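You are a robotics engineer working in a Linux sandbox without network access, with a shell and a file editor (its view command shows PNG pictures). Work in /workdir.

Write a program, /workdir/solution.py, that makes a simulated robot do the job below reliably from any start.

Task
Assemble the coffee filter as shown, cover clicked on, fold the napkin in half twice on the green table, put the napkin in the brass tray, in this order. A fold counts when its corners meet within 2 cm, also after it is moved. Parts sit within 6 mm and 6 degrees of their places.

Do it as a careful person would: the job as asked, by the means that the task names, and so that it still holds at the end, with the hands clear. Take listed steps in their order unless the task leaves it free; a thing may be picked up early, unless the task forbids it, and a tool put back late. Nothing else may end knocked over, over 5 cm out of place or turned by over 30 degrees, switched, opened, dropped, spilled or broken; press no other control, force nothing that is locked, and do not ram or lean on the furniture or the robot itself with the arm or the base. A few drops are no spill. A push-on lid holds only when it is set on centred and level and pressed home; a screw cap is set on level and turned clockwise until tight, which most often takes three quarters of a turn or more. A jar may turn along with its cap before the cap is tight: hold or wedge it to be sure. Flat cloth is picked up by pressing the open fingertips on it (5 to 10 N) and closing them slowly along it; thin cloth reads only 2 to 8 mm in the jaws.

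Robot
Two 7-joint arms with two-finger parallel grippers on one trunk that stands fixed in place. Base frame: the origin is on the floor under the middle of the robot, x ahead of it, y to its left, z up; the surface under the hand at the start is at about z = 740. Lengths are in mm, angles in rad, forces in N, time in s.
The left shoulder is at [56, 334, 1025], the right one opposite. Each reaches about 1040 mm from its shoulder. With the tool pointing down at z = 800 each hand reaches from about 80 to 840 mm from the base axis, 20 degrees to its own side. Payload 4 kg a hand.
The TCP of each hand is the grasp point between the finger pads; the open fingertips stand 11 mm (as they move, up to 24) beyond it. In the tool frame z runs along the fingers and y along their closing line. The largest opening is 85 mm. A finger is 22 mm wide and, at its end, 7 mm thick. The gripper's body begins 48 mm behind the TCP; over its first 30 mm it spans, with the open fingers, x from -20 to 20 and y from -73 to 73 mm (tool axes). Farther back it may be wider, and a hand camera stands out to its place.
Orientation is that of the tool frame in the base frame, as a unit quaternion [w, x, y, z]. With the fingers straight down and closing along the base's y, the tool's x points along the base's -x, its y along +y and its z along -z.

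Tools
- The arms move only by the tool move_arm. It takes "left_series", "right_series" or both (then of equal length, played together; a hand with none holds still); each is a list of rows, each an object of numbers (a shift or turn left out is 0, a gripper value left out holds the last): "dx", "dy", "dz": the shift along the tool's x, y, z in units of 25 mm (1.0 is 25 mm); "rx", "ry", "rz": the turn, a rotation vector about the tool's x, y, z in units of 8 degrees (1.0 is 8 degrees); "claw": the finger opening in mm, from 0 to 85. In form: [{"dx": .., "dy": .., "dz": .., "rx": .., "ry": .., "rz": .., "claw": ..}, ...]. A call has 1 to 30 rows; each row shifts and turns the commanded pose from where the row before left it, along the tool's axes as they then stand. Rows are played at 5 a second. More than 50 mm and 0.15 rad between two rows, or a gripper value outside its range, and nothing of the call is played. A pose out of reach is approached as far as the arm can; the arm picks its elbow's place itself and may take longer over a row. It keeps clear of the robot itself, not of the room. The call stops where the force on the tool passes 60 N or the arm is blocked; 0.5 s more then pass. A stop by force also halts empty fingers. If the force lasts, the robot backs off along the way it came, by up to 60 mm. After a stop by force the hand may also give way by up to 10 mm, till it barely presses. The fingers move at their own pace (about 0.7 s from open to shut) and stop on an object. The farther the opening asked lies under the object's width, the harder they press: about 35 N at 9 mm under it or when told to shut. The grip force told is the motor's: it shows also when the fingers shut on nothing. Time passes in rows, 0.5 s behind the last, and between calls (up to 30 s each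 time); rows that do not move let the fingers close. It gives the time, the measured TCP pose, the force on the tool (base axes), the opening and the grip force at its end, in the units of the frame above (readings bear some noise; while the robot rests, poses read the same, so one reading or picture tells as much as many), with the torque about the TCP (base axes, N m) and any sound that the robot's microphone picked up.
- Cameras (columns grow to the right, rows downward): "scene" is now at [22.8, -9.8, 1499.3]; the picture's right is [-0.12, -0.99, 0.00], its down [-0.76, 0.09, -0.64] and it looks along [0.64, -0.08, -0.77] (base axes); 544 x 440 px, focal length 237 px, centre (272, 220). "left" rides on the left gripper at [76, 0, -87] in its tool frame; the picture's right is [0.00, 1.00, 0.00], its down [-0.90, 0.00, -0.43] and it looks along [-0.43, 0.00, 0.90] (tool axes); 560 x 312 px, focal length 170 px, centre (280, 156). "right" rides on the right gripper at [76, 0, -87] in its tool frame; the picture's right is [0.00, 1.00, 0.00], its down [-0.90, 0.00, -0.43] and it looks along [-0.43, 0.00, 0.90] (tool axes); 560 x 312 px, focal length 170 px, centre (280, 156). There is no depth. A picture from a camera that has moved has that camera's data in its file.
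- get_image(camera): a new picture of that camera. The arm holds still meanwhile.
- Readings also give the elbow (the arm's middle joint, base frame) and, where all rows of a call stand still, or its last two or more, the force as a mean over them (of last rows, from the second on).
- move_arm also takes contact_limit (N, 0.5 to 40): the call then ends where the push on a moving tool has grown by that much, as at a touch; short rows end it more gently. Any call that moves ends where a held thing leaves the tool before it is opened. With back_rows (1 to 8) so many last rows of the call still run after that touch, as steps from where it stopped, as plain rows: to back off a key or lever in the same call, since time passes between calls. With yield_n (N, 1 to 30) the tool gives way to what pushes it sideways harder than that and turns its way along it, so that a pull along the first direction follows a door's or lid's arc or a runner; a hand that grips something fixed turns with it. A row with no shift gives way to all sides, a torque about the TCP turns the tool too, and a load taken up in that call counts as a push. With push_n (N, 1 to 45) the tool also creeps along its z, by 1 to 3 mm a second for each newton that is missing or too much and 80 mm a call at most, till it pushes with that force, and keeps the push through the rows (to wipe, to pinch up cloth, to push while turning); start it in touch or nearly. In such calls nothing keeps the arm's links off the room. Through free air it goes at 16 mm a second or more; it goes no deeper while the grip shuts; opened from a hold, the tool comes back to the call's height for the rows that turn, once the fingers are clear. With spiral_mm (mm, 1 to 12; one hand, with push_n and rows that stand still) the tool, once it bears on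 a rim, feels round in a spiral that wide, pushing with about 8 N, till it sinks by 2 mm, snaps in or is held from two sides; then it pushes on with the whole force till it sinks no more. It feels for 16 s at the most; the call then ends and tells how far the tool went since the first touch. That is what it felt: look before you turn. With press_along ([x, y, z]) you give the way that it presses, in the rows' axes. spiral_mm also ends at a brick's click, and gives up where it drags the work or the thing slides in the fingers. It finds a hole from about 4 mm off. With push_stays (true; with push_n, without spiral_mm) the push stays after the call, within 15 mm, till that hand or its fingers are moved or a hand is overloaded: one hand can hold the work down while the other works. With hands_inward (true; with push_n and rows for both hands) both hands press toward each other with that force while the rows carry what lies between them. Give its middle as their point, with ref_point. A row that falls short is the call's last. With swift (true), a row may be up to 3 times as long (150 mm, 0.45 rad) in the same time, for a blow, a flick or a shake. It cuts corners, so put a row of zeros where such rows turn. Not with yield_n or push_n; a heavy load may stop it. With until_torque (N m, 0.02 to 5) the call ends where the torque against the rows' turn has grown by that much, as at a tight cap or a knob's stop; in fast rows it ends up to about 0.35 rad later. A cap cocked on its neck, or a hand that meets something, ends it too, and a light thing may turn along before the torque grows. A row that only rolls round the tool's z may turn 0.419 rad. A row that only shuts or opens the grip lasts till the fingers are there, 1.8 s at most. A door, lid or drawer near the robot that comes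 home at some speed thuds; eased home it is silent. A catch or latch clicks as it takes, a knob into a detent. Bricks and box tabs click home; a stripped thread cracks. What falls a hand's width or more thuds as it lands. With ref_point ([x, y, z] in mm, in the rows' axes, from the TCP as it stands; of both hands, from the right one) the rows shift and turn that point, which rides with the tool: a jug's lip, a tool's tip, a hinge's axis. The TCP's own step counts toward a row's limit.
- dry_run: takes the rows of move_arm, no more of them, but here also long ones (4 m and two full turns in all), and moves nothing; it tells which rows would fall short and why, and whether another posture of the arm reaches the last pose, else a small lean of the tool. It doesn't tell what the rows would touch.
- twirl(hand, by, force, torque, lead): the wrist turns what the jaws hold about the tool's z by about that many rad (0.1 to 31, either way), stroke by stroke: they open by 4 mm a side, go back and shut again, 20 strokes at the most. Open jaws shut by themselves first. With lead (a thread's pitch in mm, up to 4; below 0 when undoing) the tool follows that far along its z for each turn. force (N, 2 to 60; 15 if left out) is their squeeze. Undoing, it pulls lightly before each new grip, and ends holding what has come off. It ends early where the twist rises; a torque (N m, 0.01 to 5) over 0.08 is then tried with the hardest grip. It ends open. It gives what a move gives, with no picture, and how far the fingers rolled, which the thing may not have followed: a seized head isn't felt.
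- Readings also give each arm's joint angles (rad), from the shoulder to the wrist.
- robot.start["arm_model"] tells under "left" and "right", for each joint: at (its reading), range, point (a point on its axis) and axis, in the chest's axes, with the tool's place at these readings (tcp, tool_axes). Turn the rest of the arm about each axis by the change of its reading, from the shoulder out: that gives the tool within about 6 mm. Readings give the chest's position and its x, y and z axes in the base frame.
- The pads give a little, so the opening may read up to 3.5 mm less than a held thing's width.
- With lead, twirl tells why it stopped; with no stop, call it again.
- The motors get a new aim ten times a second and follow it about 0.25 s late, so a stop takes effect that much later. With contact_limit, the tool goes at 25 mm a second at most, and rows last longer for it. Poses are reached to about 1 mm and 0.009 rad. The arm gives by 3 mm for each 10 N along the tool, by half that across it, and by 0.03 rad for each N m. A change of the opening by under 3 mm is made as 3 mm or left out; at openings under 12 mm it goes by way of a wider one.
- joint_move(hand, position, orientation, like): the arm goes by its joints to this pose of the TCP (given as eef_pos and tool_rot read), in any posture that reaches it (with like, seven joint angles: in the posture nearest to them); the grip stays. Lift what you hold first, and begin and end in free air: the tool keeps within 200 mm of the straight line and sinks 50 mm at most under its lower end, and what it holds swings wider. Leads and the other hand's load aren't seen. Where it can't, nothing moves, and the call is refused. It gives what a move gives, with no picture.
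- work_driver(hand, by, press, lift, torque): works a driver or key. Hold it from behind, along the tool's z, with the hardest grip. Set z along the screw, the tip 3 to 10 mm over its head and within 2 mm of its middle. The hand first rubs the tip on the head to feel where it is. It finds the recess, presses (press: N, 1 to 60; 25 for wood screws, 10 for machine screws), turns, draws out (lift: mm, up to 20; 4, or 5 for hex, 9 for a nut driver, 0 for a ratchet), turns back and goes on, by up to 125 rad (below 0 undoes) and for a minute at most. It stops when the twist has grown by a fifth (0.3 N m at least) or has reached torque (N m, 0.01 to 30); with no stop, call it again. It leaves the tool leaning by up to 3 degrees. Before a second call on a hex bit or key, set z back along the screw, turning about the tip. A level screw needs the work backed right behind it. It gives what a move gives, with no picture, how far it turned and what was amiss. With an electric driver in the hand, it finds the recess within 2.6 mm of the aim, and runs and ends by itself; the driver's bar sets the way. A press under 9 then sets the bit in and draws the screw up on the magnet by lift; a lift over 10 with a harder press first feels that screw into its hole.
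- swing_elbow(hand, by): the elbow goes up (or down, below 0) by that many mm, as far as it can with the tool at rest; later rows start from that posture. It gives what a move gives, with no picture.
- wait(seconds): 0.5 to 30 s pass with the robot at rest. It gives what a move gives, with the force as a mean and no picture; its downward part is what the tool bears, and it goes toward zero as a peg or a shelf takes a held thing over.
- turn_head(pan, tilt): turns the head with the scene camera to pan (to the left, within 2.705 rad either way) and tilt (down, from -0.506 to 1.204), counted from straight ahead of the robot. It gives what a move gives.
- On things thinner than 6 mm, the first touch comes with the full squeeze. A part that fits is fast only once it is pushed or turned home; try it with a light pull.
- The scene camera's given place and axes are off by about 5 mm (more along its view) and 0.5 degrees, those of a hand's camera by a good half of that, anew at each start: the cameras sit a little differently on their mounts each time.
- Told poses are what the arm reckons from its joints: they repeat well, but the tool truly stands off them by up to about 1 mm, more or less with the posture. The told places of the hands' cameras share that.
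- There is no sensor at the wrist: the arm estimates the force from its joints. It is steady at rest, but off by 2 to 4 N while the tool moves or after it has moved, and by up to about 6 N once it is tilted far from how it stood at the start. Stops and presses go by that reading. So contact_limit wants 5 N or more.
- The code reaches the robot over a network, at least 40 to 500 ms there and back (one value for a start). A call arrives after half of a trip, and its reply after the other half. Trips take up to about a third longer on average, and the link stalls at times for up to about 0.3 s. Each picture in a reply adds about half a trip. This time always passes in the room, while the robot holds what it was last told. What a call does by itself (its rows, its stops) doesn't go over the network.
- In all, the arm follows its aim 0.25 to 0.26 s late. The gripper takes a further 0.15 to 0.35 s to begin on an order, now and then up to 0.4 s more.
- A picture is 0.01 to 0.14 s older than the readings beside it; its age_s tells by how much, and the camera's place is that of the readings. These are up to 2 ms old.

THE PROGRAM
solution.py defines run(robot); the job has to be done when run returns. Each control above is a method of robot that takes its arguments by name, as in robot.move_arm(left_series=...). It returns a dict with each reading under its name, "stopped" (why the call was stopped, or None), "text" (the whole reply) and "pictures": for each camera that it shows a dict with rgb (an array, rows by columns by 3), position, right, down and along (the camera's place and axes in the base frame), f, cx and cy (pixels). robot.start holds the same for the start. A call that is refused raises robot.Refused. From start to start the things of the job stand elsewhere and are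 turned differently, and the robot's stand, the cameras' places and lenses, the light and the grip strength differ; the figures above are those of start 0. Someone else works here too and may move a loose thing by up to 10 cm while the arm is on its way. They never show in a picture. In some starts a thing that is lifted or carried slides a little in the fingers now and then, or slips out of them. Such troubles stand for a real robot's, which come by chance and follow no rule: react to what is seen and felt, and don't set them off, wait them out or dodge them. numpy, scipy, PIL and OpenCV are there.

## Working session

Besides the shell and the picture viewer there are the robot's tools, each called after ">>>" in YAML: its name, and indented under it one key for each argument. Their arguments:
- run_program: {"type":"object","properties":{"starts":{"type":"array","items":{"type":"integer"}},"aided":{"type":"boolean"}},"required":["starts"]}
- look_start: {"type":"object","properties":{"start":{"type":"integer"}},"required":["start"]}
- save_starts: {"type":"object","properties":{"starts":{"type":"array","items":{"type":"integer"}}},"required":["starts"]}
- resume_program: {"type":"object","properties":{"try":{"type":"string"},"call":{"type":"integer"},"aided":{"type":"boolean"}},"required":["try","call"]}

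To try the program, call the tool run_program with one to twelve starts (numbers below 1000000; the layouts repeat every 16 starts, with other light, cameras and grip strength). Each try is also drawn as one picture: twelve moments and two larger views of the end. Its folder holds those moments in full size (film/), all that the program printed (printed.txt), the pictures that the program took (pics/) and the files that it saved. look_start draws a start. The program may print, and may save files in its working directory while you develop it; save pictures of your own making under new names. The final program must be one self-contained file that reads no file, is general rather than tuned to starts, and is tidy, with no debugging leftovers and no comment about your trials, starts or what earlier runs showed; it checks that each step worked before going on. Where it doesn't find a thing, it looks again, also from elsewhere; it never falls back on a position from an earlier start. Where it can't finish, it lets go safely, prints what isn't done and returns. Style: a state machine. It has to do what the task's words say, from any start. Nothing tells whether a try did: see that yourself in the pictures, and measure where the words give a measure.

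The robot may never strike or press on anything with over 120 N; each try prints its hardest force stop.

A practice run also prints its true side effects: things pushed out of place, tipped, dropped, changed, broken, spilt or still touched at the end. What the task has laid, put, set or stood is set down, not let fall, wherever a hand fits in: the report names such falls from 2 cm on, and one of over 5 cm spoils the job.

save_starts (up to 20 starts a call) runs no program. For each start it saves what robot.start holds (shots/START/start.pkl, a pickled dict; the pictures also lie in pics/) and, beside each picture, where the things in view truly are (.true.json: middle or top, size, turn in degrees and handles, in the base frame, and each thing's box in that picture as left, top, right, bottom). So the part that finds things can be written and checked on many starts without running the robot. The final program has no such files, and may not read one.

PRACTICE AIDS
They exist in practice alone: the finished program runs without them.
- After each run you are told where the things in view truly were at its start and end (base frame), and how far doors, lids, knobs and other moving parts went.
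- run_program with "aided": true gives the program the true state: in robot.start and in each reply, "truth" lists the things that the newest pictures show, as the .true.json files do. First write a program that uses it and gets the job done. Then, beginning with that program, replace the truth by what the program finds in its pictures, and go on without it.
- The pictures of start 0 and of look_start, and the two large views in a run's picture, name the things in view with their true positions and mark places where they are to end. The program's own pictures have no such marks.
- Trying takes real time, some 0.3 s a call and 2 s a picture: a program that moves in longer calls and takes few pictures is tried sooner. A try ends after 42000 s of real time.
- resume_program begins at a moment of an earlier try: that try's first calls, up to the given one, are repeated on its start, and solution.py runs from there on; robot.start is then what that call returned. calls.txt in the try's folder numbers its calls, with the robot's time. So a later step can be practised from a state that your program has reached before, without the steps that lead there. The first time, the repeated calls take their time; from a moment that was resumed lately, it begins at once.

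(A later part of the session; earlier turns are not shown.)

```bash
cd /workdir; cat src/30_find.py src/40_room.py
```

```text
# ---------------------------------------------------------------- finding things

# radius and rim: of the circle seen from above; grip: the TCP's height over the foot; width: where it is gripped
Part = namedtuple('Part', 'name radius rim height grip width')
SAUCER = Part('saucer', 44, 12, 12, None, None)
POT = Part('pot', 27, 60, 60, 48, 54)
CHAMBER = Part('chamber', 27, 66, 66, 52, 54)
PLUNGER = Part('plunger', 23, 2, 32, 44, 12)
COVER = Part('cover', 30.5, 8, 25, 38, 16)
PARTS = (SAUCER, CHAMBER, COVER, PLUNGER, POT)  # the easiest to tell from the others first


def ring(inner, outer, cell):
    size = int(outer / cell) + 1
    distance = cell * np.hypot(*np.mgrid[-size:size + 1, -size:size + 1])
    kernel = ramp(distance, inner - cell / 2, inner + cell / 2) * ramp(distance, outer + cell / 2, outer - cell / 2)
    return (kernel / kernel.sum()).astype(np.float32)


def likeness(view, part, centre, half, cell=3.0):
    """How much each place of a chart looks like this part standing on the table, and how well it is seen."""
    chart = Chart(centre, half, cell, part.rim)
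    red, blue, light = np.moveaxis(view.sample(view.tints, chart.points), -1, 0)
    brass = ramp(blue, -0.3, -0.6) * ramp(red, 0.2, 0.35) * ramp(red, 1.0, 0.8)
    other = ramp(red, 0.06, 0.14)
    own = brass if part is SAUCER else other * ramp(red, 0.8, 0.6) * (1 - brass)

    def mean(image, inner, outer):
        return cv2.filter2D(np.float32(image), -1, ring(inner, outer, cell), borderType=cv2.BORDER_CONSTANT)

    score = mean(own, -cell, part.radius - 2) * mean(own, part.radius - 7, part.radius - 1)
    score *= mean(1 - (brass if part is SAUCER else other), part.radius + 2, part.radius + 7) ** 2
    if part is not SAUCER:
        dark = mean(ramp(light, -0.45, -0.9), -cell, part.radius - 3)
        higher = view.sample(view.tints[..., 2], chart.points + (COVER.height - 3 - part.rim) * Z * (part is COVER))
        knob = ramp(mean(higher, 12, 20) - mean(higher, -cell, 5), 0.25, 0.7)
        score *= {CHAMBER: 0.2 + 0.8 * dark, COVER: 0.3 + 0.7 * knob}.get(part, 1 - 0.8 * dark)
    seen = ramp(mean(view.sample(view.clear, chart.points), -cell, part.radius + 9), 0.9, 1)
    return score, seen * (0.3 if view.camera == 'scene' else 1), chart


def find_parts(views, parts, centre, half, taken=()):
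    """Where these parts stand, away from the places taken; those that are not seen are left out."""
    found = {}
    for part in sorted(parts, key=PARTS.index):
        maps = [likeness(view, part, centre, half) for view in views]
        points = maps[0][2].points
        score = sum(score * seen for score, seen, _ in maps) / (0.15 + sum(seen for _, seen, _ in maps))
        for place in [*taken, *found.values()]:
            score[norm(points[..., :2] - place[:2]) < 50] = 0
        if score.max() > 0.38:
            found[part] = at(points[np.unravel_index(np.argmax(score), score.shape)], 0)
    return found


def rim_strength(view, centres, radius, axes=np.eye(3), arc=360):
    """How clearly an edge or a thin bright line runs along circles with these centres."""
    angles = np.radians(np.linspace(-arc / 2, arc / 2, 72, endpoint=False))
    spokes = np.outer(np.cos(angles), axes[:, 0]) + np.outer(np.sin(angles), axes[:, 1])
    pixel = norm(centres.reshape(-1, 3)[0] - view.place) / view.focal
    inner, on, outer = (view.sample(view.levels, centres[..., None, :] + (radius + k * pixel) * spokes)
                        for k in (-1.3, 0, 1.3))
    tint = np.abs((outer - inner)[..., 0] - (outer - inner)[..., 1])
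    ridge = np.maximum(2 * on - inner - outer, 0)[..., 1]
    return np.tanh(2 * (np.abs(outer - inner)[..., 1] + 3 * tint + ridge)).mean(-1)


def fit_rim(view, centre, radius, span=6.0):
    """The centre of the level circle that the picture shows near this one, and how clear it is."""
    for cell in (span / 10, span / 40):
        centres = Chart(centre, 10 * cell, cell, centre[2] - TABLE).points
        strength = rim_strength(view, centres, radius)
        centre = centres[np.unravel_index(np.argmax(strength), strength.shape)]
    return centre, strength.max()


def edge_points(view, starts, way, length, inside):
    """Walking from each start along way: where the picture turns from one colour to the next, if it does."""
    steps = np.arange(0, length, 0.5)
    points = starts[:, None] + steps[:, None] * way
    found = []
    for line, tints, seen in zip(points, view.sample(view.tints, points), view.sample(view.clear, points)):
        ends = np.flatnonzero(~inside(tints))
        if len(ends) and 6 < ends[0] < len(steps) - 10 and seen[:ends[0] + 10].min() > 0.9:
            around = slice(max(ends[0] - 8, 0), ends[0] + 9)
            change = norm(np.gradient(tints[around] * [2, 1, 1], axis=0)) ** 2
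            found.append(change @ line[around] / change.sum())
    return np.array(found).reshape(-1, 3)


def table_edge(view, x, ys):
    """The x of the table's near edge, looked for around x at these y."""
    starts = np.array([[x + 30, y, TABLE] for y in ys])
    points = edge_points(view, starts, -X, 65, lambda tints: tints[:, 0] < 0.1)
    return np.median(points[:, 0]) if len(points) >= 5 else None


def table_outline(view):
    """The x of the table's near edge and the y of its middle, roughly."""
    chart = Chart([750, 0], 800, 4)
    green = (np.abs(view.sample(view.tints, chart.points, 1)[..., 0]) < 0.08).astype(np.uint8)
    top = largest(cv2.morphologyEx(green, cv2.MORPH_OPEN, disc(4)) > 0)
    columns = np.flatnonzero(top.sum(0) > 15)
    if len(columns) < 100:
        return None
    near = np.percentile(np.argmax(top[:, columns], axis=0), 30)
    return chart.place([near, (columns[0] + columns[-1]) / 2])[:2] + [8, 0]


def rectangle(mask, chart):
    """Middle, heading (within 45 degrees of x) and the two sides of the smallest rectangle around a mask."""
    if mask.sum() < 10:
        return None
    (x, y), sides, angle = cv2.minAreaRect(chart.points[mask][:, :2].astype(np.float32))
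    quarters = int(np.round(angle / 90))
    return at([x, y], 0), angle - 90 * quarters, np.array(sides[::-1] if quarters % 2 else sides)


def find_tray(view, edge):
    """The tray's middle and heading."""
    chart = Chart([edge + 300, -300], 480, 3, 14)
    red, blue, light = np.moveaxis(view.sample(view.tints, chart.points), -1, 0)
    brass = ((blue < -0.35) & (red > 0.15) & (chart.points[..., 0] > edge)).astype(np.uint8)
    body = largest(cv2.morphologyEx(brass, cv2.MORPH_CLOSE, disc(3)) > 0)
    box = rectangle(body, chart)
    return box[:2] if box and np.abs(box[2] - 240).max() < 25 else None


# ---------------------------------------------------------------- reach and room

def reach_margin(hand, poses, turning=True):
    """By how much the poses keep off the arm's limits: stretched, folded up, or the wrist's end of turn."""
    margin = np.inf
    for pose in poses:
        stretch = norm(pose.p - 310 * pose.R[:, 2] - SHOULDER[hand])
        swing = (heading(pose.R[:, 0]) + 180 - heading(pose.p - 310 * pose.R[:, 2] - SHOULDER[hand])) % 360
        margin = min(margin, stretch - 250, 725 - stretch, 2 * (148 - abs(swing - 180)) if turning else np.inf)
    return margin


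def within_reach(hand, pose):
    """The pose, drawn toward the shoulder as far as it takes to be easily reached."""
    wrist = pose.p - 310 * pose.R[:, 2] - SHOULDER[hand]
    excess = norm(wrist[:2]) - np.sqrt(max(695 ** 2 - wrist[2] ** 2, 0))
    return pose._replace(p=pose.p - max(excess, 0) * unit(flat(wrist)))


def hand_balls(claw):
    """Balls (x, y, z, radius in the tool's frame) that cover the gripper, its camera and the wrist."""
    half = [(0, claw / 2 + 4, tip_length(claw) - 9, 10), (0, claw / 2 + 9, -14, 13), (0, 0.3 * claw + 34, -40, 19),
            (0, 0.1 * claw + 42, -64, 23), (82, 28, -98, 23)]
    middle = [(0, 0, -80, 36), (0, 0, -125, 44), (0, 0, -185, 48), (0, 0, -250, 50), (82, 0, -98, 23), (50, 0, -125, 28)]
    return np.array(half + [(x, -y, z, r) for x, y, z, r in half] + middle)


class Room:
    """What stands on the table, as upright cylinders, and the leaflet at its back as a leaning wall."""

    def __init__(self, edge):
        self.edge = edge
        self.things = {}

    def put(self, name, centres, radius, height):
        self.things[name] = [(centre[0], centre[1], radius, height) for centre in np.atleast_2d(centres)]

    def put_tray(self, centre, angle):
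        along = np.linspace(-116, 116, 13)
        rim = [centre + turn(Z, angle + 90 * k) @ [116, s, 0] for k in range(4) for s in along]
        self.put('tray', rim, 8, 22)

    def gap(self, points, radii, ignore=()):
        """The least distance of these balls from the things on the table."""
        x, y, radius, height = np.array([c for name, each in self.things.items() if name not in ignore for c in each]
                                        + [(0, 0, 45, 900)]).T
        beside = np.hypot(points[:, :1] - x, points[:, 1:2] - y) - radius
        above = points[:, 2:] - TABLE - height
        apart = np.where((beside > 0) & (above > 0), np.hypot(beside, above), np.maximum(beside, above))
        return (apart.min(1) - radii).min()

    def clearance(self, poses, claw, ignore=(), load=()):
        balls = np.array([*hand_balls(claw), *load])
        points = np.concatenate([pose.p + balls[:, :3] @ pose.R.T for pose in poses])
        radii = np.tile(balls[:, 3], len(poses))
        rise = points[:, 2] - TABLE
        back = max([self.edge + 415] + [x + radius + 8 for each in self.things.values() for x, y, radius, _ in each
                                        if abs(y - poses[-1].p[1]) < 60])
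        wall = np.maximum(0.93 * (back + 0.35 * rise - points[:, 0]), rise - 270) - radii
        return min(self.gap(points, radii, ignore), wall.min())
```

```bash
cd /workdir; cat src/50_job.py dev/hook.py dev/dev.sh dev/ld.py
```

```text
# ---------------------------------------------------------------- the job

STACK = (POT, CHAMBER, PLUNGER, COVER)
FOOT = {SAUCER: 0, POT: 3, CHAMBER: 60, PLUNGER: 92, COVER: 119}  # height of each part's foot in the finished filter
BASE = {POT: SAUCER, CHAMBER: POT, PLUNGER: CHAMBER, COVER: CHAMBER}  # the part on whose rim each one is centred
PARK = Pose(at([430, -470], 270), down(270), 85)


def grip_pose(part, foot, R, claw=None):
    """The hand's pose when it holds the part with its foot at this point."""
    return Pose(foot + (part.grip - 18 + 11 * abs(R[2, 0])) * Z - 18 * R[:, 2], R, claw)


def look_pose(rim, R, claw=None):
    """The hand's pose for a close look at the circle with this centre."""
    return Pose(rim - R @ [45, 0, 78], R, claw)


def raised(pose, by):
    return pose._replace(p=pose.p + by * Z)


def approach_width(part):
    return part.width + 24


class Job:
    def __init__(self, robot):
        self.robot = robot
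        self.arms = Arms(robot)
        self.mounts = {}
        self.room = None
        self.places = {}
        self.todo = list(STACK)

    # ------------------------------------------------------------ looking and moving

    def look(self, camera):
        picture = self.robot.get_image(camera=camera)['pictures'][camera]
        return View(camera, picture, self.mounts.get(camera, np.zeros(6)))

    def go(self, hand, goal, load=(), ignore=()):
        """Take a hand to goal, over the things in between at the lowest height that clears them."""
        arms = self.arms
        arms.resync(hand)
        start = arms.aim[hand]
        claw = max(arms.opening(hand), goal.claw or 0)
        best = None
        for level in TABLE + np.arange(40, 300, 15):
            up, over = (raised(pose, max(level - pose.p[2], 0)) for pose in (start, goal))
            way = arms.route(hand, over, 16, up)
            room = self.room.clearance(way[:-1], claw, ignore, load)
            merit = min(room, 14) + 3 * min(reach_margin(hand, way, turning=False), 0)
            if best is None or merit > best[0] + 0.5:
                best = merit, up, over
        _, up, over = best
        if up.p[2] > start.p[2] + 1:
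            arms.move(**{hand: [up]})
        arms.travel(**{hand: over})
        if over.p[2] > goal.p[2] + 1:
            arms.move(**{hand: [goal]})

    def note_places(self, found):
        self.places.update(found)
        for part, place in self.places.items():
            self.room.put(part, place, part.radius, part.height)
        for part in STACK:
            if part not in self.todo:
                self.room.put(part, self.places[SAUCER], part.radius, FOOT[part] + part.height)

    # ------------------------------------------------------------ survey

    def survey(self):
        """Find the table, the tray and the napkin, calibrate the cameras on it, then find the filter's parts."""
        arms = self.arms
        self.robot.turn_head(pan=0.0, tilt=1.05)
        arms.travel(left=Pose(at([440, 560], 270), down(270), 85), right=PARK)
        scene = self.look('scene')
        part_views = [scene, self.look('left')]
        edge, middle = table_outline(scene)
        self.room = Room(edge)
        self.middle = middle
        chart = Chart([edge + 240, middle], 330, 3)
        centre = rectangle(cloth_mask(scene, chart), chart)[0]
        arms.travel(left=within_reach('left', Pose(at([edge + 190, middle + 330], 235), down(270))),
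                    right=within_reach('right', Pose(at(centre - [40, 60, 0], 200), down(270))))
        part_views.append(self.look('left'))
        cloth_views = [self.look('right')]
        for yaw, goals in ((270, dict(right=PARK)), (90, {})):
            arms.travel(left=within_reach('left', Pose(at(centre + [-50, 20, 0], 190), down(yaw))), **goals)
            cloth_views.append(self.look('left'))
        self.mounts, count, misfit = calibrate(cloth_views + [scene], centre)
        log('calib', count, misfit, {k: np.round(v, 1).tolist() for k, v in self.mounts.items()})
        for view in part_views:
            view.remount(self.mounts[view.camera])
        edges = [table_edge(view, edge, centre[1] + np.arange(-150, 150, 10)) for view in cloth_views]
        log('edge', edge, edges, TRUTH['green table']['top'][0] - 352.5 if TRUTH else '')
        self.room.edge = np.median([x for x in edges if x is not None])
        self.tray = find_tray(scene, self.room.edge)
        log('tray', self.tray, TRUTH.get('brass tray'))
        self.note_places(find_parts(part_views, PARTS, [edge + 240, middle + 360], 280))
        for part in PARTS: cmp('survey', part, self.places.get(part))
        return self.fetch_part

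    # ------------------------------------------------------------ the filter

    def best_yaw(self, poses_for, claw, tilt, ignore, from_yaw):
        """The yaw at which the left hand does these poses most safely, and its merit."""
        options = []
        for yaw in range(0, 360, 10):
            poses = poses_for(down(yaw, tilt))
            bearing = heading(poses[0].p - SHOULDER['left'])
            swing = abs((yaw - bearing) % 360 - (from_yaw - bearing) % 360)
            merit = min(self.room.clearance(poses, claw, ignore), 22) + 2 * min(reach_margin('left', poses), 12)
            options.append((merit - swing / 45, yaw))
        return max(options)

    def pick_poses(self, part, R):
        grip = grip_pose(part, self.places[part], R)
        return [look_pose(at(self.places[part], part.rim), R), raised(grip, 45), grip, raised(grip, 80)]

    def put_poses(self, part, R):
        base = BASE[part]
        top = FOOT[base] + base.height
        over = grip_pose(part, at(self.places[SAUCER], top + 16), R)
        aside = over._replace(p=over.p - 62 * unit(flat(R[:, 0])))
        return [aside, over, grip_pose(part, at(self.places[SAUCER], FOOT[part]), R), raised(over, 25)]

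    def built(self):
        return [SAUCER] + [part for part in STACK if part not in self.todo]

    def plan_grip(self, part):
        """The tilt for this part and the yaw at which to pick it up."""
        now = yaw_and_lean(self.arms.aim['left'].R)[0]
        options = []
        for tilt in (0, 6, -6, 12, -12, 18, -18, 24, -24):
            pick, yaw = self.best_yaw(lambda R: self.pick_poses(part, R), approach_width(part), tilt, [part], now)
            put, _ = self.best_yaw(lambda R: self.put_poses(part, R), approach_width(part), tilt, [part, *self.built()], yaw)
            options.append((pick + put - abs(tilt), tilt, yaw))
            if options[0][0] > 80:
                break
        log('plan', part.name, max(options))
        return max(options)[1:]

    def fetch_part(self):
        """Look at the next part from close by and pick it up."""
        arms, part = self.arms, self.todo[0]
        for _ in range(4):
            self.tilt, yaw = self.plan_grip(part)
            R, expected = down(yaw, self.tilt), self.places[part]
            self.go('left', look_pose(at(expected, part.rim), R, approach_width(part)))
            view = self.look('left')
            found = find_parts([view], self.todo, expected, 170, [self.places[SAUCER]])
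            self.note_places(found)
            cmp('near', part, found.get(part))
            if part in found and norm(found[part] - expected) < 15:
                break
        else:
            raise Trouble(f'the {part.name} was not found')
        rim, strength = fit_rim(view, at(found[part], part.rim), part.radius)
        cmp('fit %.2f' % strength, part, rim)
        grip = grip_pose(part, at(rim, 0), R)
        arms.move(left=[raised(grip, 45)])
        if arms.move(left=[grip], step=5, contact_limit=10):
            raise Trouble(f'the hand met something at the {part.name}')
        arms.claw('left', 0, rows=1)
        if abs(arms.opening('left') - part.width + 1) > 4:
            raise Trouble(f'the {part.name} is not in the fingers')
        self.look('left'); held(part, arms.pose('left'))
        hand = arms.pose('left')
        self.foot_in_hand = hand.R.T @ (at(rim, 0) - hand.p) * [1, 0, 1]
        arms.shift('left', 14 * Z)
        return self.stack_part

    def stack_part(self):
        """Carry the held part to the stack and lower it into its place."""
        arms, part = self.arms, self.todo[0]
        base = BASE[part]
        _, yaw = self.best_yaw(lambda R: self.put_poses(part, R), approach_width(part), self.tilt, [part, *self.built()],
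                               yaw_and_lean(arms.aim['left'].R)[0])
        R = down(yaw, self.tilt)
        up = R.T @ Z
        load = [(*(self.foot_in_hand + up * 10 + turn(up, a) @ Y * (part.radius - 10)), 11) for a in range(0, 360, 45)]
        self.go('left', self.put_poses(part, R)[0], load, [part])
        view = self.look('left'); held(part, arms.pose('left'))
        rim, strength = fit_rim(view, at(self.places[SAUCER], FOOT[base] + base.rim), base.radius)
        cmp('base %.2f' % strength, base, rim)
        self.note_places({SAUCER: at(rim, 0)})

        def holding(height):
            return Pose(at(rim, height) - R @ self.foot_in_hand, R)

        arms.move(left=[holding(FOOT[base] + base.height + 16)])
        arms.settle('left', holding(FOOT[base] + base.height + 6))
        self.look('left'); held(part, arms.pose('left'))
        arms.shift('left', (FOOT[part] - 8 - FOOT[base] - base.height - 6) * Z, step=2, contact_limit=7)
        hand = arms.pose('left')
        log('foot at', hand.p + hand.R @ self.foot_in_hand - at(rim, 0))
        arms.claw('left', approach_width(part) - (10 if part is PLUNGER else 0))
        arms.shift('left', (FOOT[base] + base.height + 45 if part is PLUNGER else FOOT[part] + part.height + 35) * Z - (hand.p[2] - TABLE) * Z)
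        self.todo.pop(0); del self.places[part]
        self.note_places({})
        arms.move(left=[look_pose(at(rim, FOOT[part] + part.rim), R)]) if part is not PLUNGER else None
        view = self.look('left')
        top, strength = fit_rim(view, at(rim, FOOT[part] + part.rim), part.radius)
        cmp('done %.2f' % strength, part, top)
        return self.fetch_part if self.todo else self.click_cover

    def click_cover(self):
        arms = self.arms
        R = arms.aim['left'].R
        knob = at(self.places[SAUCER], FOOT[COVER] + COVER.height)
        arms.move(left=[tip_pose(knob + 30 * Z, R, 0), tip_pose(knob + 8 * Z, R, 0)])
        arms.shift('left', -16 * Z, step=2, contact_limit=7)
        log('knob', tip_of(arms.pose('left')) - knob)
        arms.move(left=[arms.aim['left']] * 12, push_n=45, press_along=[float(v) for v in R.T @ -Z])
        log('knob', tip_of(arms.pose('left')) - knob)
        arms.shift('left', 80 * Z)
        arms.resync('left')
        self.look('left')
        for part in PARTS: log(TRUTH.get(NAME[part.name]))


def run(robot):
    job = Job(Spy(robot))
    state = job.survey
    while state:
        state = state()


# ---- dev only
import pickle as _pickle
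_log = open('log.txt', 'w')
TRUTH = {}
def log(*a): print(*a, file=_log, flush=True)
class Spy:
    def __init__(s, robot):
        s.r = robot; s.start = robot.start; s.Refused = robot.Refused; s.n = 0; s.last = robot.start; s.note(robot.start)
    def note(s, rep):
        for t in rep.get('truth') or []: TRUTH[t['name']] = t
        if 'left_eef_pos' in rep: s.last = rep
    def __getattr__(s, name):
        f = getattr(s.r, name)
        def call(**kw):
            import sys
            fr = sys._getframe(1); who = []
            while fr and len(who) < 6: who.append(f'{fr.f_code.co_name}:{fr.f_lineno}'); fr = fr.f_back
            who = [w for w in who if w.split(':')[0] not in ('play', 'move', 'shift', 'claw', 'look', 'travel')][:2]
            rep = f(**kw); s.n += 1; s.note(rep)
            if name == 'get_image':
                _pickle.dump(dict(pic=rep['pictures'][kw['camera']], cam=kw['camera'], who=who, truth=dict(TRUTH), last={k: v for k, v in s.last.items() if k not in ('pictures', 'left', 'right', 'scene')}), open(f'p{s.n:03d}.pkl', 'wb'))
                cv2.imwrite(f'p{s.n:03d}.png', rep['pictures'][kw['camera']]['rgb'][..., ::-1]); log(f'#{s.n} PIC', kw['camera'], *who)
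            else:
                hands = [h for h in HANDS if h + '_series' in kw]
                log(f'#{s.n}', name, rep.get('time'), *who, {k: v for k, v in kw.items() if 'series' not in k} or '', *[f"{h[0]} {rep[h + '_eef_pos']} F{rep[h + '_force']} w{rep[h + '_grip_width']} g{rep[h + '_grip_force']}" for h in hands if h + '_eef_pos' in rep])
                for l in rep['text'].split('\n'):
                    if l and not l.startswith(('time', 'left_', 'right_', 'chest', 'head', 'left joints', 'right joints')): log('    |', l[:220])
            return rep
        return call
NAME = dict(saucer='drip saucer', pot='filter pot', chamber='coffee chamber', plunger='plunger', cover='filter cover')
def cmp(tag, part, p):
    t = TRUTH.get(NAME[part.name])
    log('CMP', tag, part.name, None if p is None else np.round(p[:2] - t['centre'][:2], 1) if t else np.round(p, 1), t and t['foot_top_z'], t and t['tilt'])
def held(part, pose):
    t = TRUTH.get(NAME[part.name])
    if t: log('HELD', part.name, np.round(pose.R.T @ (np.array(t['centre']) - pose.p), 1), t['tilt'])
#!/bin/bash
cd /workdir; cat src/*.py dev/hook.py > solution.py; [ -n "$1" ] && cat dev/$1.py >> solution.py; python -m py_compile solution.py
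import glob, pickle, sys, time, numpy as np, cv2
np.set_printoptions(precision=1, suppress=True, linewidth=200)
exec(''.join(open(f).read() for f in sorted(glob.glob('/workdir/src/*.py'))))
def load(f):
    d = pickle.load(open(f, 'rb')); v = View(d['cam'], d['pic']); v.truth = d['truth']; v.who = d.get('who'); v.last = d['last']; v.name = f.split('runs/')[-1][:-4]; return v
def views(run): return [load(f) for f in sorted(glob.glob(f'/workdir/runs/{run}/p[0-9]*.pkl'))]
def sheet(ims, cols, out='/tmp/s.png', names=None):
    ims = [np.ascontiguousarray(np.clip(i if i.ndim == 3 else np.dstack([i] * 3), 0, 255).astype('u1')[..., ::-1]) for i in ims]
    h, w = max(i.shape[0] for i in ims), max(i.shape[1] for i in ims); ims = [np.pad(i, ((0, h - i.shape[0]), (0, w - i.shape[1]), (0, 0))) for i in ims]
    for i, n in zip(ims, names or []): cv2.putText(i, str(n), (2, 12), 0, .42, (0, 255, 255))
    while len(ims) % cols: ims.append(ims[0] * 0)
    cv2.imwrite(out, np.vstack([np.hstack(ims[i:i + cols]) for i in range(0, len(ims), cols)]))
```

```bash
cd /workdir; cat dev/lib1.py dev/which.py dev/cl.py dev/e26.py dev/mk.sh
```

```text
import numpy as np, cv2, pickle, time
from scipy.spatial.transform import Rotation as Rot

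def quat_R(q):
    return Rot.from_quat([q[1], q[2], q[3], q[0]]).as_matrix()
def R_quat(R):
    x, y, z, w = Rot.from_matrix(R).as_quat(); return [float(v) for v in (w, x, y, z)]
DOWN = np.diag([-1., 1., -1.])
CAM = np.array([76., 0, -87])
def rv(v): return Rot.from_rotvec(np.array(v, float)).as_matrix()
def down(yaw=0., pitch=0., roll=0.):
    return rv([0, 0, yaw]) @ rv([0, -pitch, 0]) @ rv([roll, 0, 0]) @ DOWN
def tip(w): return 11 + 57.15 * (np.cos(np.arcsin(w / 114.3 - 0.092)) - 0.759)
rad = np.radians
def unit(v): return np.array(v, float) / np.linalg.norm(v)
_log = open('log.txt', 'w')
say = print
def print(*a): say(*a, file=_log, flush=True)
KNOWN = ('time', 'left_', 'right_', 'chest', 'head', 'left joints', 'right joints')

class Bot:
    def __init__(s, robot):
        s.r = robot; s.last = robot.start; s.truth = {}; s.n = 0
        s.note(robot.start)
        s.cmd = {h: s.pose(h) for h in ('left', 'right')}
    def note(s, rep):
        if 'left_eef_pos' in rep: s.last = rep
        for t in rep.get('truth') or []: s.truth[t['name']] = t
        return rep
    def pose(s, h):
        return np.array(s.last[h + '_eef_pos'], float), quat_R(s.last[h + '_tool_rot'])
    def path(s, h, way, step=40., turn=0.13):
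        p, R = s.cmd[h]; out = []
        for w in way:
            p1 = np.array(w[0], float); R1 = R if len(w) < 2 or w[1] is None else w[1]
            r = Rot.from_matrix(R.T @ R1).as_rotvec()
            n = max(1, int(np.ceil(max(np.linalg.norm(p1 - p) / step, np.linalg.norm(r) / turn))))
            for i in range(1, n + 1):
                out.append((p + (p1 - p) * i / n, R @ rv(r * i / n), w[2] if len(w) > 2 else None))
            p, R = p1, R1
        return out
    def rows(s, h, poses):
        p, R = s.cmd[h]; rows = []
        for p1, R1, claw in poses:
            t = R.T @ (p1 - p) / 25.; r = Rot.from_matrix(R.T @ R1).as_rotvec() / rad(8)
            row = dict(zip(('dx', 'dy', 'dz', 'rx', 'ry', 'rz'), map(float, [*t, *r])))
            if claw is not None: row['claw'] = float(claw)
            rows.append(row); p, R = p1, R1
        return rows
    def play(s, paths, tag='', **kw):
        n = max(map(len, paths.values()))
        paths = {h: list(v) + [v[-1]] * (n - len(v)) for h, v in paths.items()}
        for i in range(0, n, 30):
            part = {h: v[i:i + 30] for h, v in paths.items()}
            rep = s.note(s.r.move_arm(**{h + '_series': s.rows(h, v) for h, v in part.items()}, **kw)); s.n += 1
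            for h, v in part.items():
                s.cmd[h] = v[-1][:2]
                if 'out of reach' in rep['text']:
                    say('REACH', tag, [l[:200] for l in rep['text'].split('\n') if 'reach' in l]); s.show(rep, paths, tag); raise SystemError('reach')
                if rep['stopped']:
                    if 'contact_limit' not in kw: say('STOP', tag, str(rep['stopped'])[:100])
                    k = int(np.argmin([np.linalg.norm(q[0] - s.pose(h)[0]) for q in v]))
                    s.cmd[h] = (s.pose(h)[0], v[k][1])
            if rep['stopped']: break
        s.show(rep, paths, tag)
        return rep
    def show(s, rep, hands, tag=''):
        for h in hands:
            p, R = s.pose(h)
            print(f"#{s.n} {rep['time']} {tag} {h} at {p} err {np.round(p - s.cmd[h][0], 1)} {np.round(np.degrees(Rot.from_matrix(R @ s.cmd[h][1].T).magnitude()), 1)}deg F {rep[h + '_force']} w {rep[h + '_grip_width']} g {rep[h + '_grip_force']}")
        for l in rep['text'].split('\n'):
            if not l.startswith(KNOWN): print('    |', l[:110])
    def go(s, h, p, R=None, claw=None, step=40., tag='go', **kw):
        return s.play({h: s.path(h, [(p, R, claw)], step)}, tag, **kw)
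    def claw(s, h, ws, tag='claw', **kw):
        return s.play({h: [(*s.cmd[h], w) for w in ws]}, tag, **kw)
    def pic(s, cam, name):
        rep = s.note(s.r.get_image(camera=cam)); p = rep['pictures'][cam]; s.n += 1
        pickle.dump(dict(pic=p, truth=dict(s.truth), last={k: v for k, v in s.last.items() if k not in ('pictures', 'left', 'right', 'scene')}), open(name + '.pkl', 'wb'))
        cv2.imwrite(name + '.png', p['rgb'][..., ::-1]); return p
    def nap(s):
        t = s.truth['napkin']; c = np.array(t['own_corners']); print('   NAP', c.astype(int).tolist(), 'top', t['top_z'], 'open', t['lies_open'], {k: v for k, v in t.items() if k not in ('name', 'corners', 'own_corners', 'top_z', 'lies_open', 'centre')})
    def corners(s):
        c = np.array(s.truth['napkin']['own_corners']); m = c.mean(0)
        if not hasattr(s, 'idx'):
            f = lambda a, b: np.argmax((c - m) @ [a, b, 0])
            s.idx = dict(nl=f(-1, 1), nr=f(-1, -1), fl=f(1, 1), fr=f(1, -1))
        return {k: c[i] for k, i in s.idx.items()}
    def az(s, h, p): return np.arctan2(p[1] - (334 if h == 'left' else -334), p[0] - 58)
    def turn_path(s, h, p, yaw1, claw=None):
        R = s.cmd[h][1]; y = np.arctan2(-R[0, 1], R[1, 1])
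        est = s.az(h, s.cmd[h][0]) + np.pi + (-1 if h == 'left' else 1) * s.last[h + '_joint angles'][6]
        yaw0 = y + 2 * np.pi * np.round((est - y) / 2 / np.pi)
        yaw1 = s.az(h, p) + (yaw1 - s.az(h, p)) % (2 * np.pi)
        n = max(1, int(np.ceil(abs(yaw1 - yaw0) / 0.13)), int(np.ceil(np.linalg.norm(p - s.cmd[h][0]) / 40))); p0 = s.cmd[h][0]
        return [(p0 + (p - p0) * i / n, down(yaw0 + (yaw1 - yaw0) * i / n), claw) for i in range(1, n + 1)]

NAPC = {0: [642.0, -95.0], 1: [467.0, -62.0], 2: [460.0, 22.0], 3: [619.0, 38.0], 4: [609.0, -9.0], 5: [679.0, -12.0], 6: [458.0, 67.0], 7: [457.0, 80.0], 8: [522.0, 89.0], 9: [555.0, 23.0], 10: [552.0, 74.0], 11: [532.0, -63.0], 12: [442.0, 27.0], 13: [643.0, -51.0], 14: [554.0, 88.0], 15: [609.0, 79.0]}
def which(b): return min(NAPC, key=lambda s: np.linalg.norm(np.array(NAPC[s]) - b.truth['napkin']['centre'][:2]))
Z = np.array([0, 0, 1.])
def at(p, z): return np.array([p[0], p[1], z], float)
def arc(p0, p1, height, n=16):
    return [p0 + (p1 - p0) * (1 - np.cos(t)) / 2 + Z * height * np.sin(t) ** 1.3 for t in np.linspace(0, np.pi, n + 1)[1:].clip(0, np.pi - 1e-9)]
def gaps(b, tag):
    C = b.corners(); b.nap()
    say(tag, 'nl-fl', (C['nl'] - C['fl']).astype(int), 'nr-fr', (C['nr'] - C['fr']).astype(int), 'fr-fl', (C['fr'] - C['fl']).astype(int),
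        'max', int(max(np.linalg.norm(p - q) for p in C.values() for q in C.values())))
H = ('left', 'right'); sg = dict(left=1, right=-1); X = np.array([1., 0, 0]); Y = np.array([0, 1., 0])
def pinch(b, g, W0, push=8, lay=1, rate=5.5):
    b.play({h: b.path(h, [(at(g[h], 740 + 1.5 * lay + k + 11 * abs(b.cmd[h][1][2, 0])) - b.cmd[h][1][:, 2] * tip(W0),) for k in (12, 5, 1.5)]) for h in g}, 'down')
    ws = [W0] * 3 + list(np.linspace(W0, 13, int((W0 - 13) / rate) + 2)[1:]) + [0]
    b.play({h: [(*b.cmd[h], w) for w in ws] for h in g}, 'pinch', push_n=push)
    for h in g: b.cmd[h] = (at(b.cmd[h][0], b.pose(h)[0][2] - 4.5), b.cmd[h][1])
def own(b): return np.array(b.truth['napkin']['own_corners'])
def fmt(o): return ' | '.join(' '.join(str(int(round(x))) for x in q) for q in o)
def tp(p, R, w=None): return (np.array(p, float) - R[:, 2] * 24.5, R, w)
def edge(b): return b.truth['green table']['top'][0] - 352.5
def spread(b): O = own(b); return int(max(np.linalg.norm(p - q) for p in O for q in O))
def rel(b, tag, o=None, A=np.eye(3)):
    O = own(b); o = np.array([edge(b), 0, 740]) if o is None else o
    say(f'{tag:5} #{b.n}', [b.last[h + '_grip_width'] for h in H], fmt((O - o) @ A.T), 'max', spread(b), 'top', int(b.truth['napkin']['top_z'] - 740), 'REACH' * ('reach' in open('log.txt').read()))
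def fold1(b):
    C = b.corners(); u = unit(at(C['fr'] + C['fl'] - C['nr'] - C['nl'], 0)); v = np.cross(Z, u); a = np.arctan2(u[1], u[0])
    N = dict(left='nl', right='nr'); F = dict(left='fl', right='fr'); W0 = 56; xe = edge(b); c = sum(C.values()) / 4
    off = {h: sg[h] * (171.5 - V['ins'][h == 'right']) for h in H}
    g = {h: c + off[h] * v + u * V['du'][h == 'right'] for h in H}; yc = c[1] + V['shift']
    b.play({h: b.turn_path(h, at(g[h], 850), a + sg[h] * rad(90), W0) for h in H}, 'to')
    pinch(b, g, W0)
    R = {h: down(sg[h] * rad(90)) for h in H}
    def way(h, pts): return [tp([xe + s, yc + off[h], 740 + z], R[h]) for s, z in pts]
    b.play({h: b.path(h, [(at(g[h], 805),), (at(g[h], 942),)] + way(h, [(-25, 185), (-25, 125)]), 25) for h in H}, 'lift')
    e = 160 + V['margin']
    b.play({h: b.path(h, way(h, [(40, 95), (e - 35, 20), (e, 12)]), 20) for h in H}, 'lay')
    b.play({h: [(*b.cmd[h], 20)] for h in H}, 'open')
    b.play({h: b.path(h, [(b.cmd[h][0] + Z * 40,), (b.cmd[h][0] + Z * 120 - X * 80,)], 25) for h in H}, 'up')
    b.pic('left', 'f1'); O = own(b); say('fold1', b.n, 'T-B', fmt([O[0] - O[3], O[1] - O[2]]), 'edge', int(O[:, 0].mean() - xe), 'top', int(b.truth['napkin']['top_z'] - 740))
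V = dict(start=0, stop=9, ang=50, ang2=15, yR=100, yR2=60, over=26, o0=-6, th=48, gam=0, gam2=0, rise=3, deep=12, w=56, lowz=-20, sh=240, over2=36, press=2.5, over3=22, z6=8, flop=-3,
         lean=(15, 45), zlay=(20, 25))
V.update(VARIANT)
def frame(ang): n = np.array([np.sin(rad(ang)), np.cos(rad(ang)), 0]); return n, np.cross(n, Z)
def offs(b, tag, ang):
    n, d = frame(ang); O = own(b); say(tag, 'T-B(d,n)', fmt(np.array([O[0] - O[3], O[1] - O[2]]) @ np.array([d, n]).T)); rel(b, tag)
OFF = dict(left=143, right=-156.5)
def way1(b, h, pts): return [tp([edge(b) + s, V['yR'] - 100 + OFF[h], 740 + z], rv(-rad(V['lean'][h == 'right']) * t * -Y) @ down(sg[h] * rad(90))) for s, z, t in pts]
def lift1(b):
    C = b.corners(); u = unit(at(C['fr'] + C['fl'] - C['nr'] - C['nl'], 0)); v = np.cross(Z, u); a = np.arctan2(u[1], u[0]); W0 = 44; c = sum(C.values()) / 4
    g = dict(left=c + 143 * v - u, right=c - 156.5 * v + 3.5 * u)
    b.play({h: b.turn_path(h, at(g[h], 850), a + sg[h] * rad(90), W0) for h in H}, 'to')
    pinch(b, g, W0)
    b.play({h: b.path(h, [(at(g[h], 805),), (at(g[h], 942),)] + way1(b, h, [(-25, 185, 0), (-25, 115, 0)]), 25) for h in H}, 'lift')
def sync(paths):
    n = max(map(len, paths.values())); out = {}
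    for h, v in paths.items(): out[h] = [v[min(len(v) - 1, int(np.ceil((i + 1) * len(v) / n)) - 1)] for i in range(n)]
    return out
def both(b, ways, step=20., turn=.13):
    out = {h: [] for h in ways}; cur = {h: b.cmd[h] for h in ways}
    for k in range(len(next(iter(ways.values())))):
        r = {h: Rot.from_matrix(cur[h][1].T @ ways[h][k][1]).as_rotvec() for h in ways}
        n = max(1, *[int(np.ceil(max(np.linalg.norm(ways[h][k][0] - cur[h][0]) / step, np.linalg.norm(r[h]) / turn))) for h in ways])
        for h in ways:
            out[h] += [(cur[h][0] + (ways[h][k][0] - cur[h][0]) * i / n, cur[h][1] @ rv(r[h] * i / n), None) for i in range(1, n + 1)]; cur[h] = ways[h][k][:2]
    return out
def lay1(b):
    e = 146 - V['o0']; xe = edge(b); yc = V['yR'] - 100
    b.play(both(b, {h: way1(b, h, [(30, 80, .5), (e - 40, 38, 1), (e - 6, V['zlay'][h == 'right'], 1)]) for h in H}), 'lay')
    b.play({'right': [(*b.cmd['right'], 20)] * 3}, 'open')
    g = np.array([xe + 48, yc - 140, 743.]); R = down(-rad(90))
    b.play({'right': b.path('right', [(b.cmd['right'][0] - b.cmd['right'][1][:, 2] * 40,), (at(g, 810), R, 50)], 25)}, 'up'); b.pic('right', 'f0'); offs(b, 'lay', 90)
    b.play({'right': b.path('right', [(g + Z * (tip(50) + k),) for k in (10, 3, 0, -V['press'])])}, 'press')
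    P = dict(b.cmd); K0 = at((own(b)[0] + own(b)[3]) / 2, 740); K1 = np.array([xe - V['over'], V['yR'], 740])
    def pose(h, t): Q = rv(t * rad(90 - V['ang']) * Z); return (K0 + (K1 - K0) * t + Q @ (P[h][0] - K0), Q @ P[h][1], None)
    b.play({h: [pose(h, t) for t in (1 - np.cos(np.linspace(0, np.pi, 21)[1:])) / 2] for h in H}, 'turn')
    b.play({'right': b.path('right', [(b.cmd['right'][0] + Z * 20,), (b.cmd['right'][0] + Z * 130,)], 25)}, 'up')
    b.pic('scene', 'f1'); offs(b, 'turn', V['ang'])
def fpose(low, R, w): return (low - R[:, 1] * np.sign(-R[2, 1]) * w / 2 - R[:, 2] * tip(w), R, w)
def face(b, ks, ang, gam, tag, first=True):
    xe = edge(b); n, d = frame(ang); O = own(b)[ks]; w = V['w']; e = frame(gam)[0]
    def Rt(th): return rv(-rad(gam) * Z) @ rv(rad(th) * X) @ down(np.pi)
    R = Rt(V['th']); low = np.array([xe - 15, 0, 740 + V['lowz']]); low[1] = ((O @ e).max() + V['deep'] - low @ e) / e[1]
    if first: b.play({'right': b.turn_path('right', b.cmd['right'][0] + Z * 30, np.pi - rad(gam), w)}, 'turn')
    b.play({'right': b.path('right', [fpose(at(low - e * 48, 800 if first else 785), Rt(30 if first else 40), w)] + [fpose(at(low - e * 48, 760), Rt(33), w), fpose(low - e * 44, Rt(38), w)])}, 'lean')
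    b.play({'right': b.path('right', [fpose(low, R, w)], 20)}, 'in'); b.pic('right', tag + '0')
    low1 = at(low, 740 + V['rise']); A = np.array([R[:, 0], -R[:, 2], R[:, 1]])
    b.play({'right': b.path('right', [fpose(low1, R, w)], 6)}, 'rise'); b.pic('right', tag + '1'); rel(b, 'rise', low1, A)
    b.play({'right': [fpose(low1, R, x) for x in (48, 39, 30, 21, 13)] + [(fpose(low1, R, 2)[0], R, 0)] * 4}, 'shut'); b.pic('right', tag + '2'); rel(b, 'grip', low1, A)
    b.grip = O.mean(0) - low1
def tipof(b, h): return b.cmd[h][0] + b.cmd[h][1][:, 2] * 24.5
def run(robot):
    b = Bot(robot); say(VARIANT); A, B = V['ang'], V['ang2']
    if V['start'] > 0: b.pic('scene', 's')
    if V['start'] <= 0: robot.turn_head(pan=0, tilt=1.1); b.n += 1; lift1(b); say('lift', b.n)
    if V['start'] <= 1 <= V['stop']: lay1(b)
    if V['start'] <= 2 <= V['stop']: face(b, [0, 3], A, V['gam'], 'g')
    xe = edge(b); n, d = frame(B)
    if V['start'] <= 3 <= V['stop']:
        P = dict(b.cmd); K = at(tipof(b, 'right') + b.grip, 740); K2 = np.array([xe - V['over2'], V['yR2'], 740.])
        def way(h, pts):
            out = []
            for s, z, t in pts:
                Q = rv(t * rad(A - B) * Z); out.append((K + (K2 - K) * t + Q @ (P[h][0] - K) + frame(A + (B - A) * t)[1] * s + Z * (z - (V['rise'] if h == 'right' else V['zlay'][0] - 4)), Q @ P[h][1]))
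            return out
        def step(name, pts, cam='scene'):
            b.play(both(b, {h: way(h, pts) for h in H}, 25), name); b.pic(cam, name); rel(b, name)
        step('w2', [(10, 60, 0), (60, 200, 0), (50, 345, 0), (-75, 345, 1), (-75, 265, 1)])
        step('w3', [(20, 225, 1), (V['sh'] - 20, 125, 1), (V['sh'], 115, 1)])
        O = own(b); K2 = at((O[1] + O[2]) / 2, 740); s = V['sh'] - (K2 - [xe - V['over2'], V['yR2'], 740]) @ d
        step('w4', [(s - 30, 135, 1), (100, 115, 1), (30, 50, 1)], 'right')
        step('w5', [(0, 16, 1)], 'right')
        O = own(b); K2 += at(O[1] + O[2] - O[0] - O[3], 0) / 2 - n * V['flop'] + d * 4; step('w6', [(0, V['z6'], 1)], 'right')
    if V['start'] <= 4 <= V['stop']:
        R = b.cmd['right'][1]; low = tipof(b, 'right'); e = unit(at(R[:, 2], 0))
        b.play({'right': [fpose(low, R, 16)] * 4 + b.path('right', [fpose(low - e * 12, R, 16), fpose(low - e * 40, R, 16), fpose(low - e * 45 + Z * 20, R, 16)], 10)}, 'off'); b.pic('right', 'r'); rel(b, 'off')
        b.play({'left': [(*b.cmd['left'], 20)]}, 'open'); b.play({'left': b.path('left', [(b.cmd['left'][0] + Z * 40,), (b.cmd['left'][0] + Z * 150 + Y * 60,)], 25)}, 'up')
        b.pic('right', 'r0'); b.pic('scene', 'r1'); rel(b, 'fold2')
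    if V['start'] <= 5 <= V['stop']:
        O = own(b); K = at(n * (O @ n).mean() + d * (O @ d).mean(), 740); dg = (n + d) / 2 ** .5; g = K + dg * 70; R = b.cmd['right'][1]; go = -dg * (K[0] - xe + V['over3']) / dg[0]
        b.play({'right': b.path('right', [fpose(tipof(b, 'right') + Z * 25, R, 30), fpose(g + Z * 45, R, 30)], 25)}, 'over')
        b.play({'right': b.path('right', [fpose(g + Z * 15, R, 30), fpose(g + Z * 0, R, 30)], 5)}, 'press', contact_limit=6); g = tipof(b, 'right'); g = b.cmd['right'][0]; say('F', b.last['right_force'], b.pose('right')[0] - g)
        b.play({'right': b.path('right', [(g + go,)], 8)}, 'drag'); b.play({'right': b.path('right', [(g + go + Z * 30,)], 15)}, 'up'); b.pic('right', 'd0'); rel(b, 'drag')
        face(b, [0, 1, 2, 3], B, V['gam2'], 'h', False)
    if V['start'] <= 6 <= V['stop']:
        t = b.truth['brass tray']; c = at(t['centre'], 744); ty = (t['yaw'] + 45) % 90 - 45; n2, d2 = frame(-ty); dg = (n2 + d2) / 2 ** .5
        R = b.cmd['right'][1]; R2 = rv(rad(B + ty) * Z) @ R; p = tipof(b, 'right')
        b.play({'right': b.path('right', [tp(p + (n + d) * 10 + Z * 50, R), tp(p + (n + d) * 80 + Z * 170, R), tp(p + (n + d) * 100 + Z * 260, R)], 25)}, 'lift'); b.pic('scene', 'c0'); rel(b, 'lift')
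        def way(pts): return [tp(c + dg * s + Z * z, R2) for s, z in pts]
        b.play({'right': b.path('right', way([(150, 265), (150, 235)]), 30)}, 'over'); b.pic('scene', 'c1')
        b.play({'right': b.path('right', way([(100, 190), (-60, 50), (-95, 32)]), 20)}, 'lay'); b.pic('scene', 'c2'); rel(b, 'lay', c)
        low = tipof(b, 'right'); e = unit(at(R2[:, 2], 0))
        b.play({'right': [fpose(low, R2, 16)] * 2 + b.path('right', [fpose(low - e * 40, R2, 16), fpose(low - e * 60 + Z * 100, R2, 16)], 15)}, 'off'); b.pic('right', 'c3'); b.pic('scene', 'c4'); rel(b, 'end', c)
#!/bin/bash
# mk.sh eN 'dict(...)'
cd /workdir; (cat dev/lib1.py dev/which.py dev/cl.py; echo "VARIANT = ${2:-dict()}"; cat dev/$1.py) > solution.py
```

```bash
cd /workdir; ls runs/057_start9 runs/057_start9/film | head -80; sed -n '/#50 /,$p' runs/057_start9/log.txt | cut -c1-220 | head -70
```

```text
runs/057_start9:
calls.txt
film
film.png
log.txt
p003.pkl
p003.png
p004.pkl
p004.png
p006.pkl
p006.png
p007.pkl
p007.png
p009.pkl
p009.png
p011.pkl
p011.png
p013.pkl
p013.png
p017.pkl
p017.png
p020.pkl
p020.png
p023.pkl
p023.png
p028.pkl
p028.png
p030.pkl
p030.png
p034.pkl
p034.png
p037.pkl
p037.png
p043.pkl
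p043.png
p048.pkl
p048.png
p050.pkl
p050.png
p054.pkl
p054.png
p057.pkl
p057.png
p063.pkl
p063.png
p067.pkl
p067.png
p070.pkl
p070.png
p074.pkl
p074.png
p077.pkl
p077.png
p082.pkl
p082.png
p087.pkl
p087.png
p092.pkl
p092.png
pics
printed.txt
solution.py

runs/057_start9/film:
00_0s.png
01_5s.png
02_20s.png
03_32s.png
04_45s.png
05_56s.png
06_67s.png
07_78s.png
08_90s.png
09_102s.png
10_115s.png
11_125s.png
#50 PIC left fetch_part:684 run:760
CMP near plunger [-1. -1.] [740.0, 772.0] 0
CMP fit 0.88 plunger [-0.7  0.2] [740.0, 772.0] 0
#51 move_arm 72.5 fetch_part:695 run:760  l [541.0, 270.2, 828.9] F[0.6, -0.4, 0.2] w35.7 g0.0
#52 move_arm 75.0 fetch_part:696 run:760 {'contact_limit': 10} l [541.5, 269.6, 783.8] F[-0.2, 0.2, -0.8] w35.7 g0.1
#53 move_arm 76.3 fetch_part:698 run:760  l [541.5, 269.7, 784.1] F[-0.1, 0.3, -0.3] w11.9 g28.7
#54 PIC left fetch_part:701 run:760
HELD plunger [-1.4 -0.4 28.1] 0
#55 move_arm 77.5 fetch_part:704 run:760  l [541.2, 270.1, 798.3] F[0.3, -0.1, -2.3] w11.9 g29.0
#56 move_arm 79.1 go:591 stack_part:716  l [610.8, 347.8, 926.6] F[0.6, 1.2, -0.4] w11.9 g28.8
#57 PIC left stack_part:717 run:760
HELD plunger [-0.8 -1.  27.6] 0
CMP base 0.96 chamber [ 1.3 -1.6] [795.0, 861.0] 0
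#58 move_arm 80.6 stack_part:725 run:760  l [653.7, 296.7, 925.3] F[0.9, -1.3, -1.5] w11.9 g29.3
#59 move_arm 81.5 settle:204 stack_part:726  l [653.9, 296.7, 916.0] F[1.4, -0.3, -0.4] w11.9 g28.1
#60 move_arm 82.3 settle:209 stack_part:726  l [652.7, 296.5, 915.5] F[1.6, -0.3, 0.1] w11.9 g28.3
#61 move_arm 83.2 settle:209 stack_part:726  l [653.8, 297.9, 916.8] F[1.1, -0.1, -0.6] w11.9 g29.0
#62 move_arm 84.1 settle:209 stack_part:726  l [653.1, 297.9, 916.0] F[1.4, -0.2, -0.2] w11.9 g29.0
#63 PIC left stack_part:727 run:760
HELD plunger [-1.  -0.6 28. ] 0
#64 move_arm 89.9 stack_part:728 run:760 {'contact_limit': 7} l [653.1, 297.7, 871.1] F[0.1, 0.6, 4.4] w11.9 g29.0
foot at [-4.21944907e-02  3.04049206e-01  8.69993464e+01]
#65 move_arm 92.1 stack_part:731 run:760  l [653.1, 297.8, 871.2] F[0.6, 0.4, -0.2] w26.5 g0.1
#66 move_arm 93.0 stack_part:732 run:760  l [652.5, 297.4, 906.0] F[0.6, -0.4, -2.1] w26.5 g0.1
#67 PIC left stack_part:736 run:760
CMP done 0.43 plunger [-2.8 -4.6] [863.0, 895.0] 0
plan cover (np.float64(92.0), 0, 130)
#68 move_arm 95.9 go:591 fetch_part:683  l [388.4, 539.1, 839.6] F[0.2, -0.4, -1.2] w40.5 g0.1
#69 move_arm 96.8 go:593 fetch_part:683  l [388.7, 539.2, 825.5] F[0.5, -0.3, -1.0] w40.5 g0.2
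#70 PIC left fetch_part:684 run:760
CMP near cover [0. 1.] [740.0, 765.0] 0
CMP fit 0.78 cover [-0.3 -0.1] [740.0, 765.0] 0
#71 move_arm 98.2 fetch_part:695 run:760  l [418.0, 504.7, 822.4] F[0.8, 1.1, 0.2] w40.5 g0.1
#72 move_arm 100.7 fetch_part:696 run:760 {'contact_limit': 10} l [417.8, 504.7, 777.5] F[-0.5, -0.4, -0.1] w40.5 g0.0
#73 move_arm 102.0 fetch_part:698 run:760  l [417.8, 504.8, 777.5] F[-0.4, -0.3, -0.3] w15.6 g29.0
#74 PIC left fetch_part:701 run:760
HELD cover [-1.4 -0.2 24.5] 0
#75 move_arm 103.2 fetch_part:704 run:760  l [418.4, 504.9, 791.6] F[0.6, -1.9, -0.3] w15.6 g28.7
#76 move_arm 105.3 go:591 stack_part:716  l [613.2, 344.4, 918.7] F[1.0, 0.1, -1.7] w15.6 g29.2
#77 PIC left stack_part:717 run:760
HELD cover [-0.5 -0.4 27.7] 0
CMP base 0.72 chamber [ 14.6 -78.5] [730.0, 804.0] 90
#78 move_arm 106.8 stack_part:725 run:760  l [656.9, 295.8, 918.9] F[0.3, 0.6, -1.5] w15.6 g28.9
#79 move_arm 107.7 settle:204 stack_part:726  l [656.2, 295.3, 909.2] F[-0.2, 0.0, -0.3] w15.6 g28.2
#80 move_arm 108.5 settle:209 stack_part:726  l [656.8, 298.0, 909.3] F[-0.4, -0.6, -1.0] w15.6 g28.8
#81 move_arm 109.4 settle:209 stack_part:726  l [656.7, 296.6, 909.4] F[-0.7, -0.7, -1.5] w15.6 g28.8
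#82 PIC left stack_part:727 run:760
HELD cover [-0.9 -1.2 28.4] 0
#83 move_arm 112.6 stack_part:728 run:760 {'contact_limit': 7} l [656.6, 296.3, 888.2] F[-0.2, -0.8, -0.4] w15.6 g28.6
foot at [  0.26627218  -0.53886065 110.70202427]
#84 move_arm 114.5 stack_part:731 run:760  l [656.6, 296.3, 888.2] F[-0.4, -1.1, 0.0] w40.5 g0.0
#85 move_arm 115.5 stack_part:732 run:760  l [656.0, 295.7, 919.0] F[0.4, -1.1, -0.3] w40.5 g0.1
#86 move_arm 116.7 stack_part:735 run:760  l [627.0, 330.9, 944.1] F[0.8, -0.7, 0.2] w40.5 g0.0
#87 PIC left stack_part:736 run:760
CMP done 0.63 cover [-58.7  48.1] [734.0, 773.0] 169
#88 move_arm 118.4 click_cover:745 run:760  l [656.5, 296.3, 916.4] F[1.3, -0.7, -0.6] w0.0 g20.4
#89 move_arm 120.7 click_cover:746 run:760 {'contact_limit': 7} l [656.4, 296.3, 899.8] F[0.0, 0.3, -0.6] w0.0 g20.7
knob [ 0.6403222  -1.20294437 -8.73053189]
#90 move_arm 123.8 click_cover:748 run:760 {'push_n': 45, 'press_along': [0.0, 0.0, 1.0]} l [656.0, 296.5, 827.7] F[1.0, -0.4, 0.2] w0.0 g20.5
knob [  0.2403222   -1.00294437 -80.83053189]
#91 move_arm 124.9 click_cover:750 run:760  l [656.2, 296.6, 908.3] F[0.9, 0.6, -1.4] w0.0 g20.8
#92 PIC left click_cover:752 run:760
{'name': 'drip saucer', 'centre': [650.0, 302.0, 746.0], 'size': [88.0, 88.0, 12.0], 'yaw': 10.0, 'tilt': 0, 'foot_top_z': [740.0, 752.0]}
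{'name': 'coffee chamber', 'centre': [641.0, 376.0, 767.0], 'size': [54.0, 54.0, 66.0], 'yaw': 93.0, 'tilt': 90, 'foot_top_z': [730.0, 804.0]}
{'name': 'filter cover', 'centre': [719.0, 252.0, 753.0], 'size': [61.0, 61.0, 25.0], 'yaw': -102.0, 'tilt': 169, 'foot_top_z': [734.0, 773.0]}
{'name': 'plunger', 'centre': [707.0, 386.0, 753.0], 'size': [46.0, 46.0, 32.0], 'yaw': 108.0, 'tilt': 121, 'foot_top_z': [721.0, 786.0]}
{'name': 'filter pot', 'centre': [651.0, 300.0, 773.0], 'size': [54.0, 54.0, 60.0], 'yaw': 102.0, 'tilt': 0, 'foot_top_z': [743.0, 803.0]}
```

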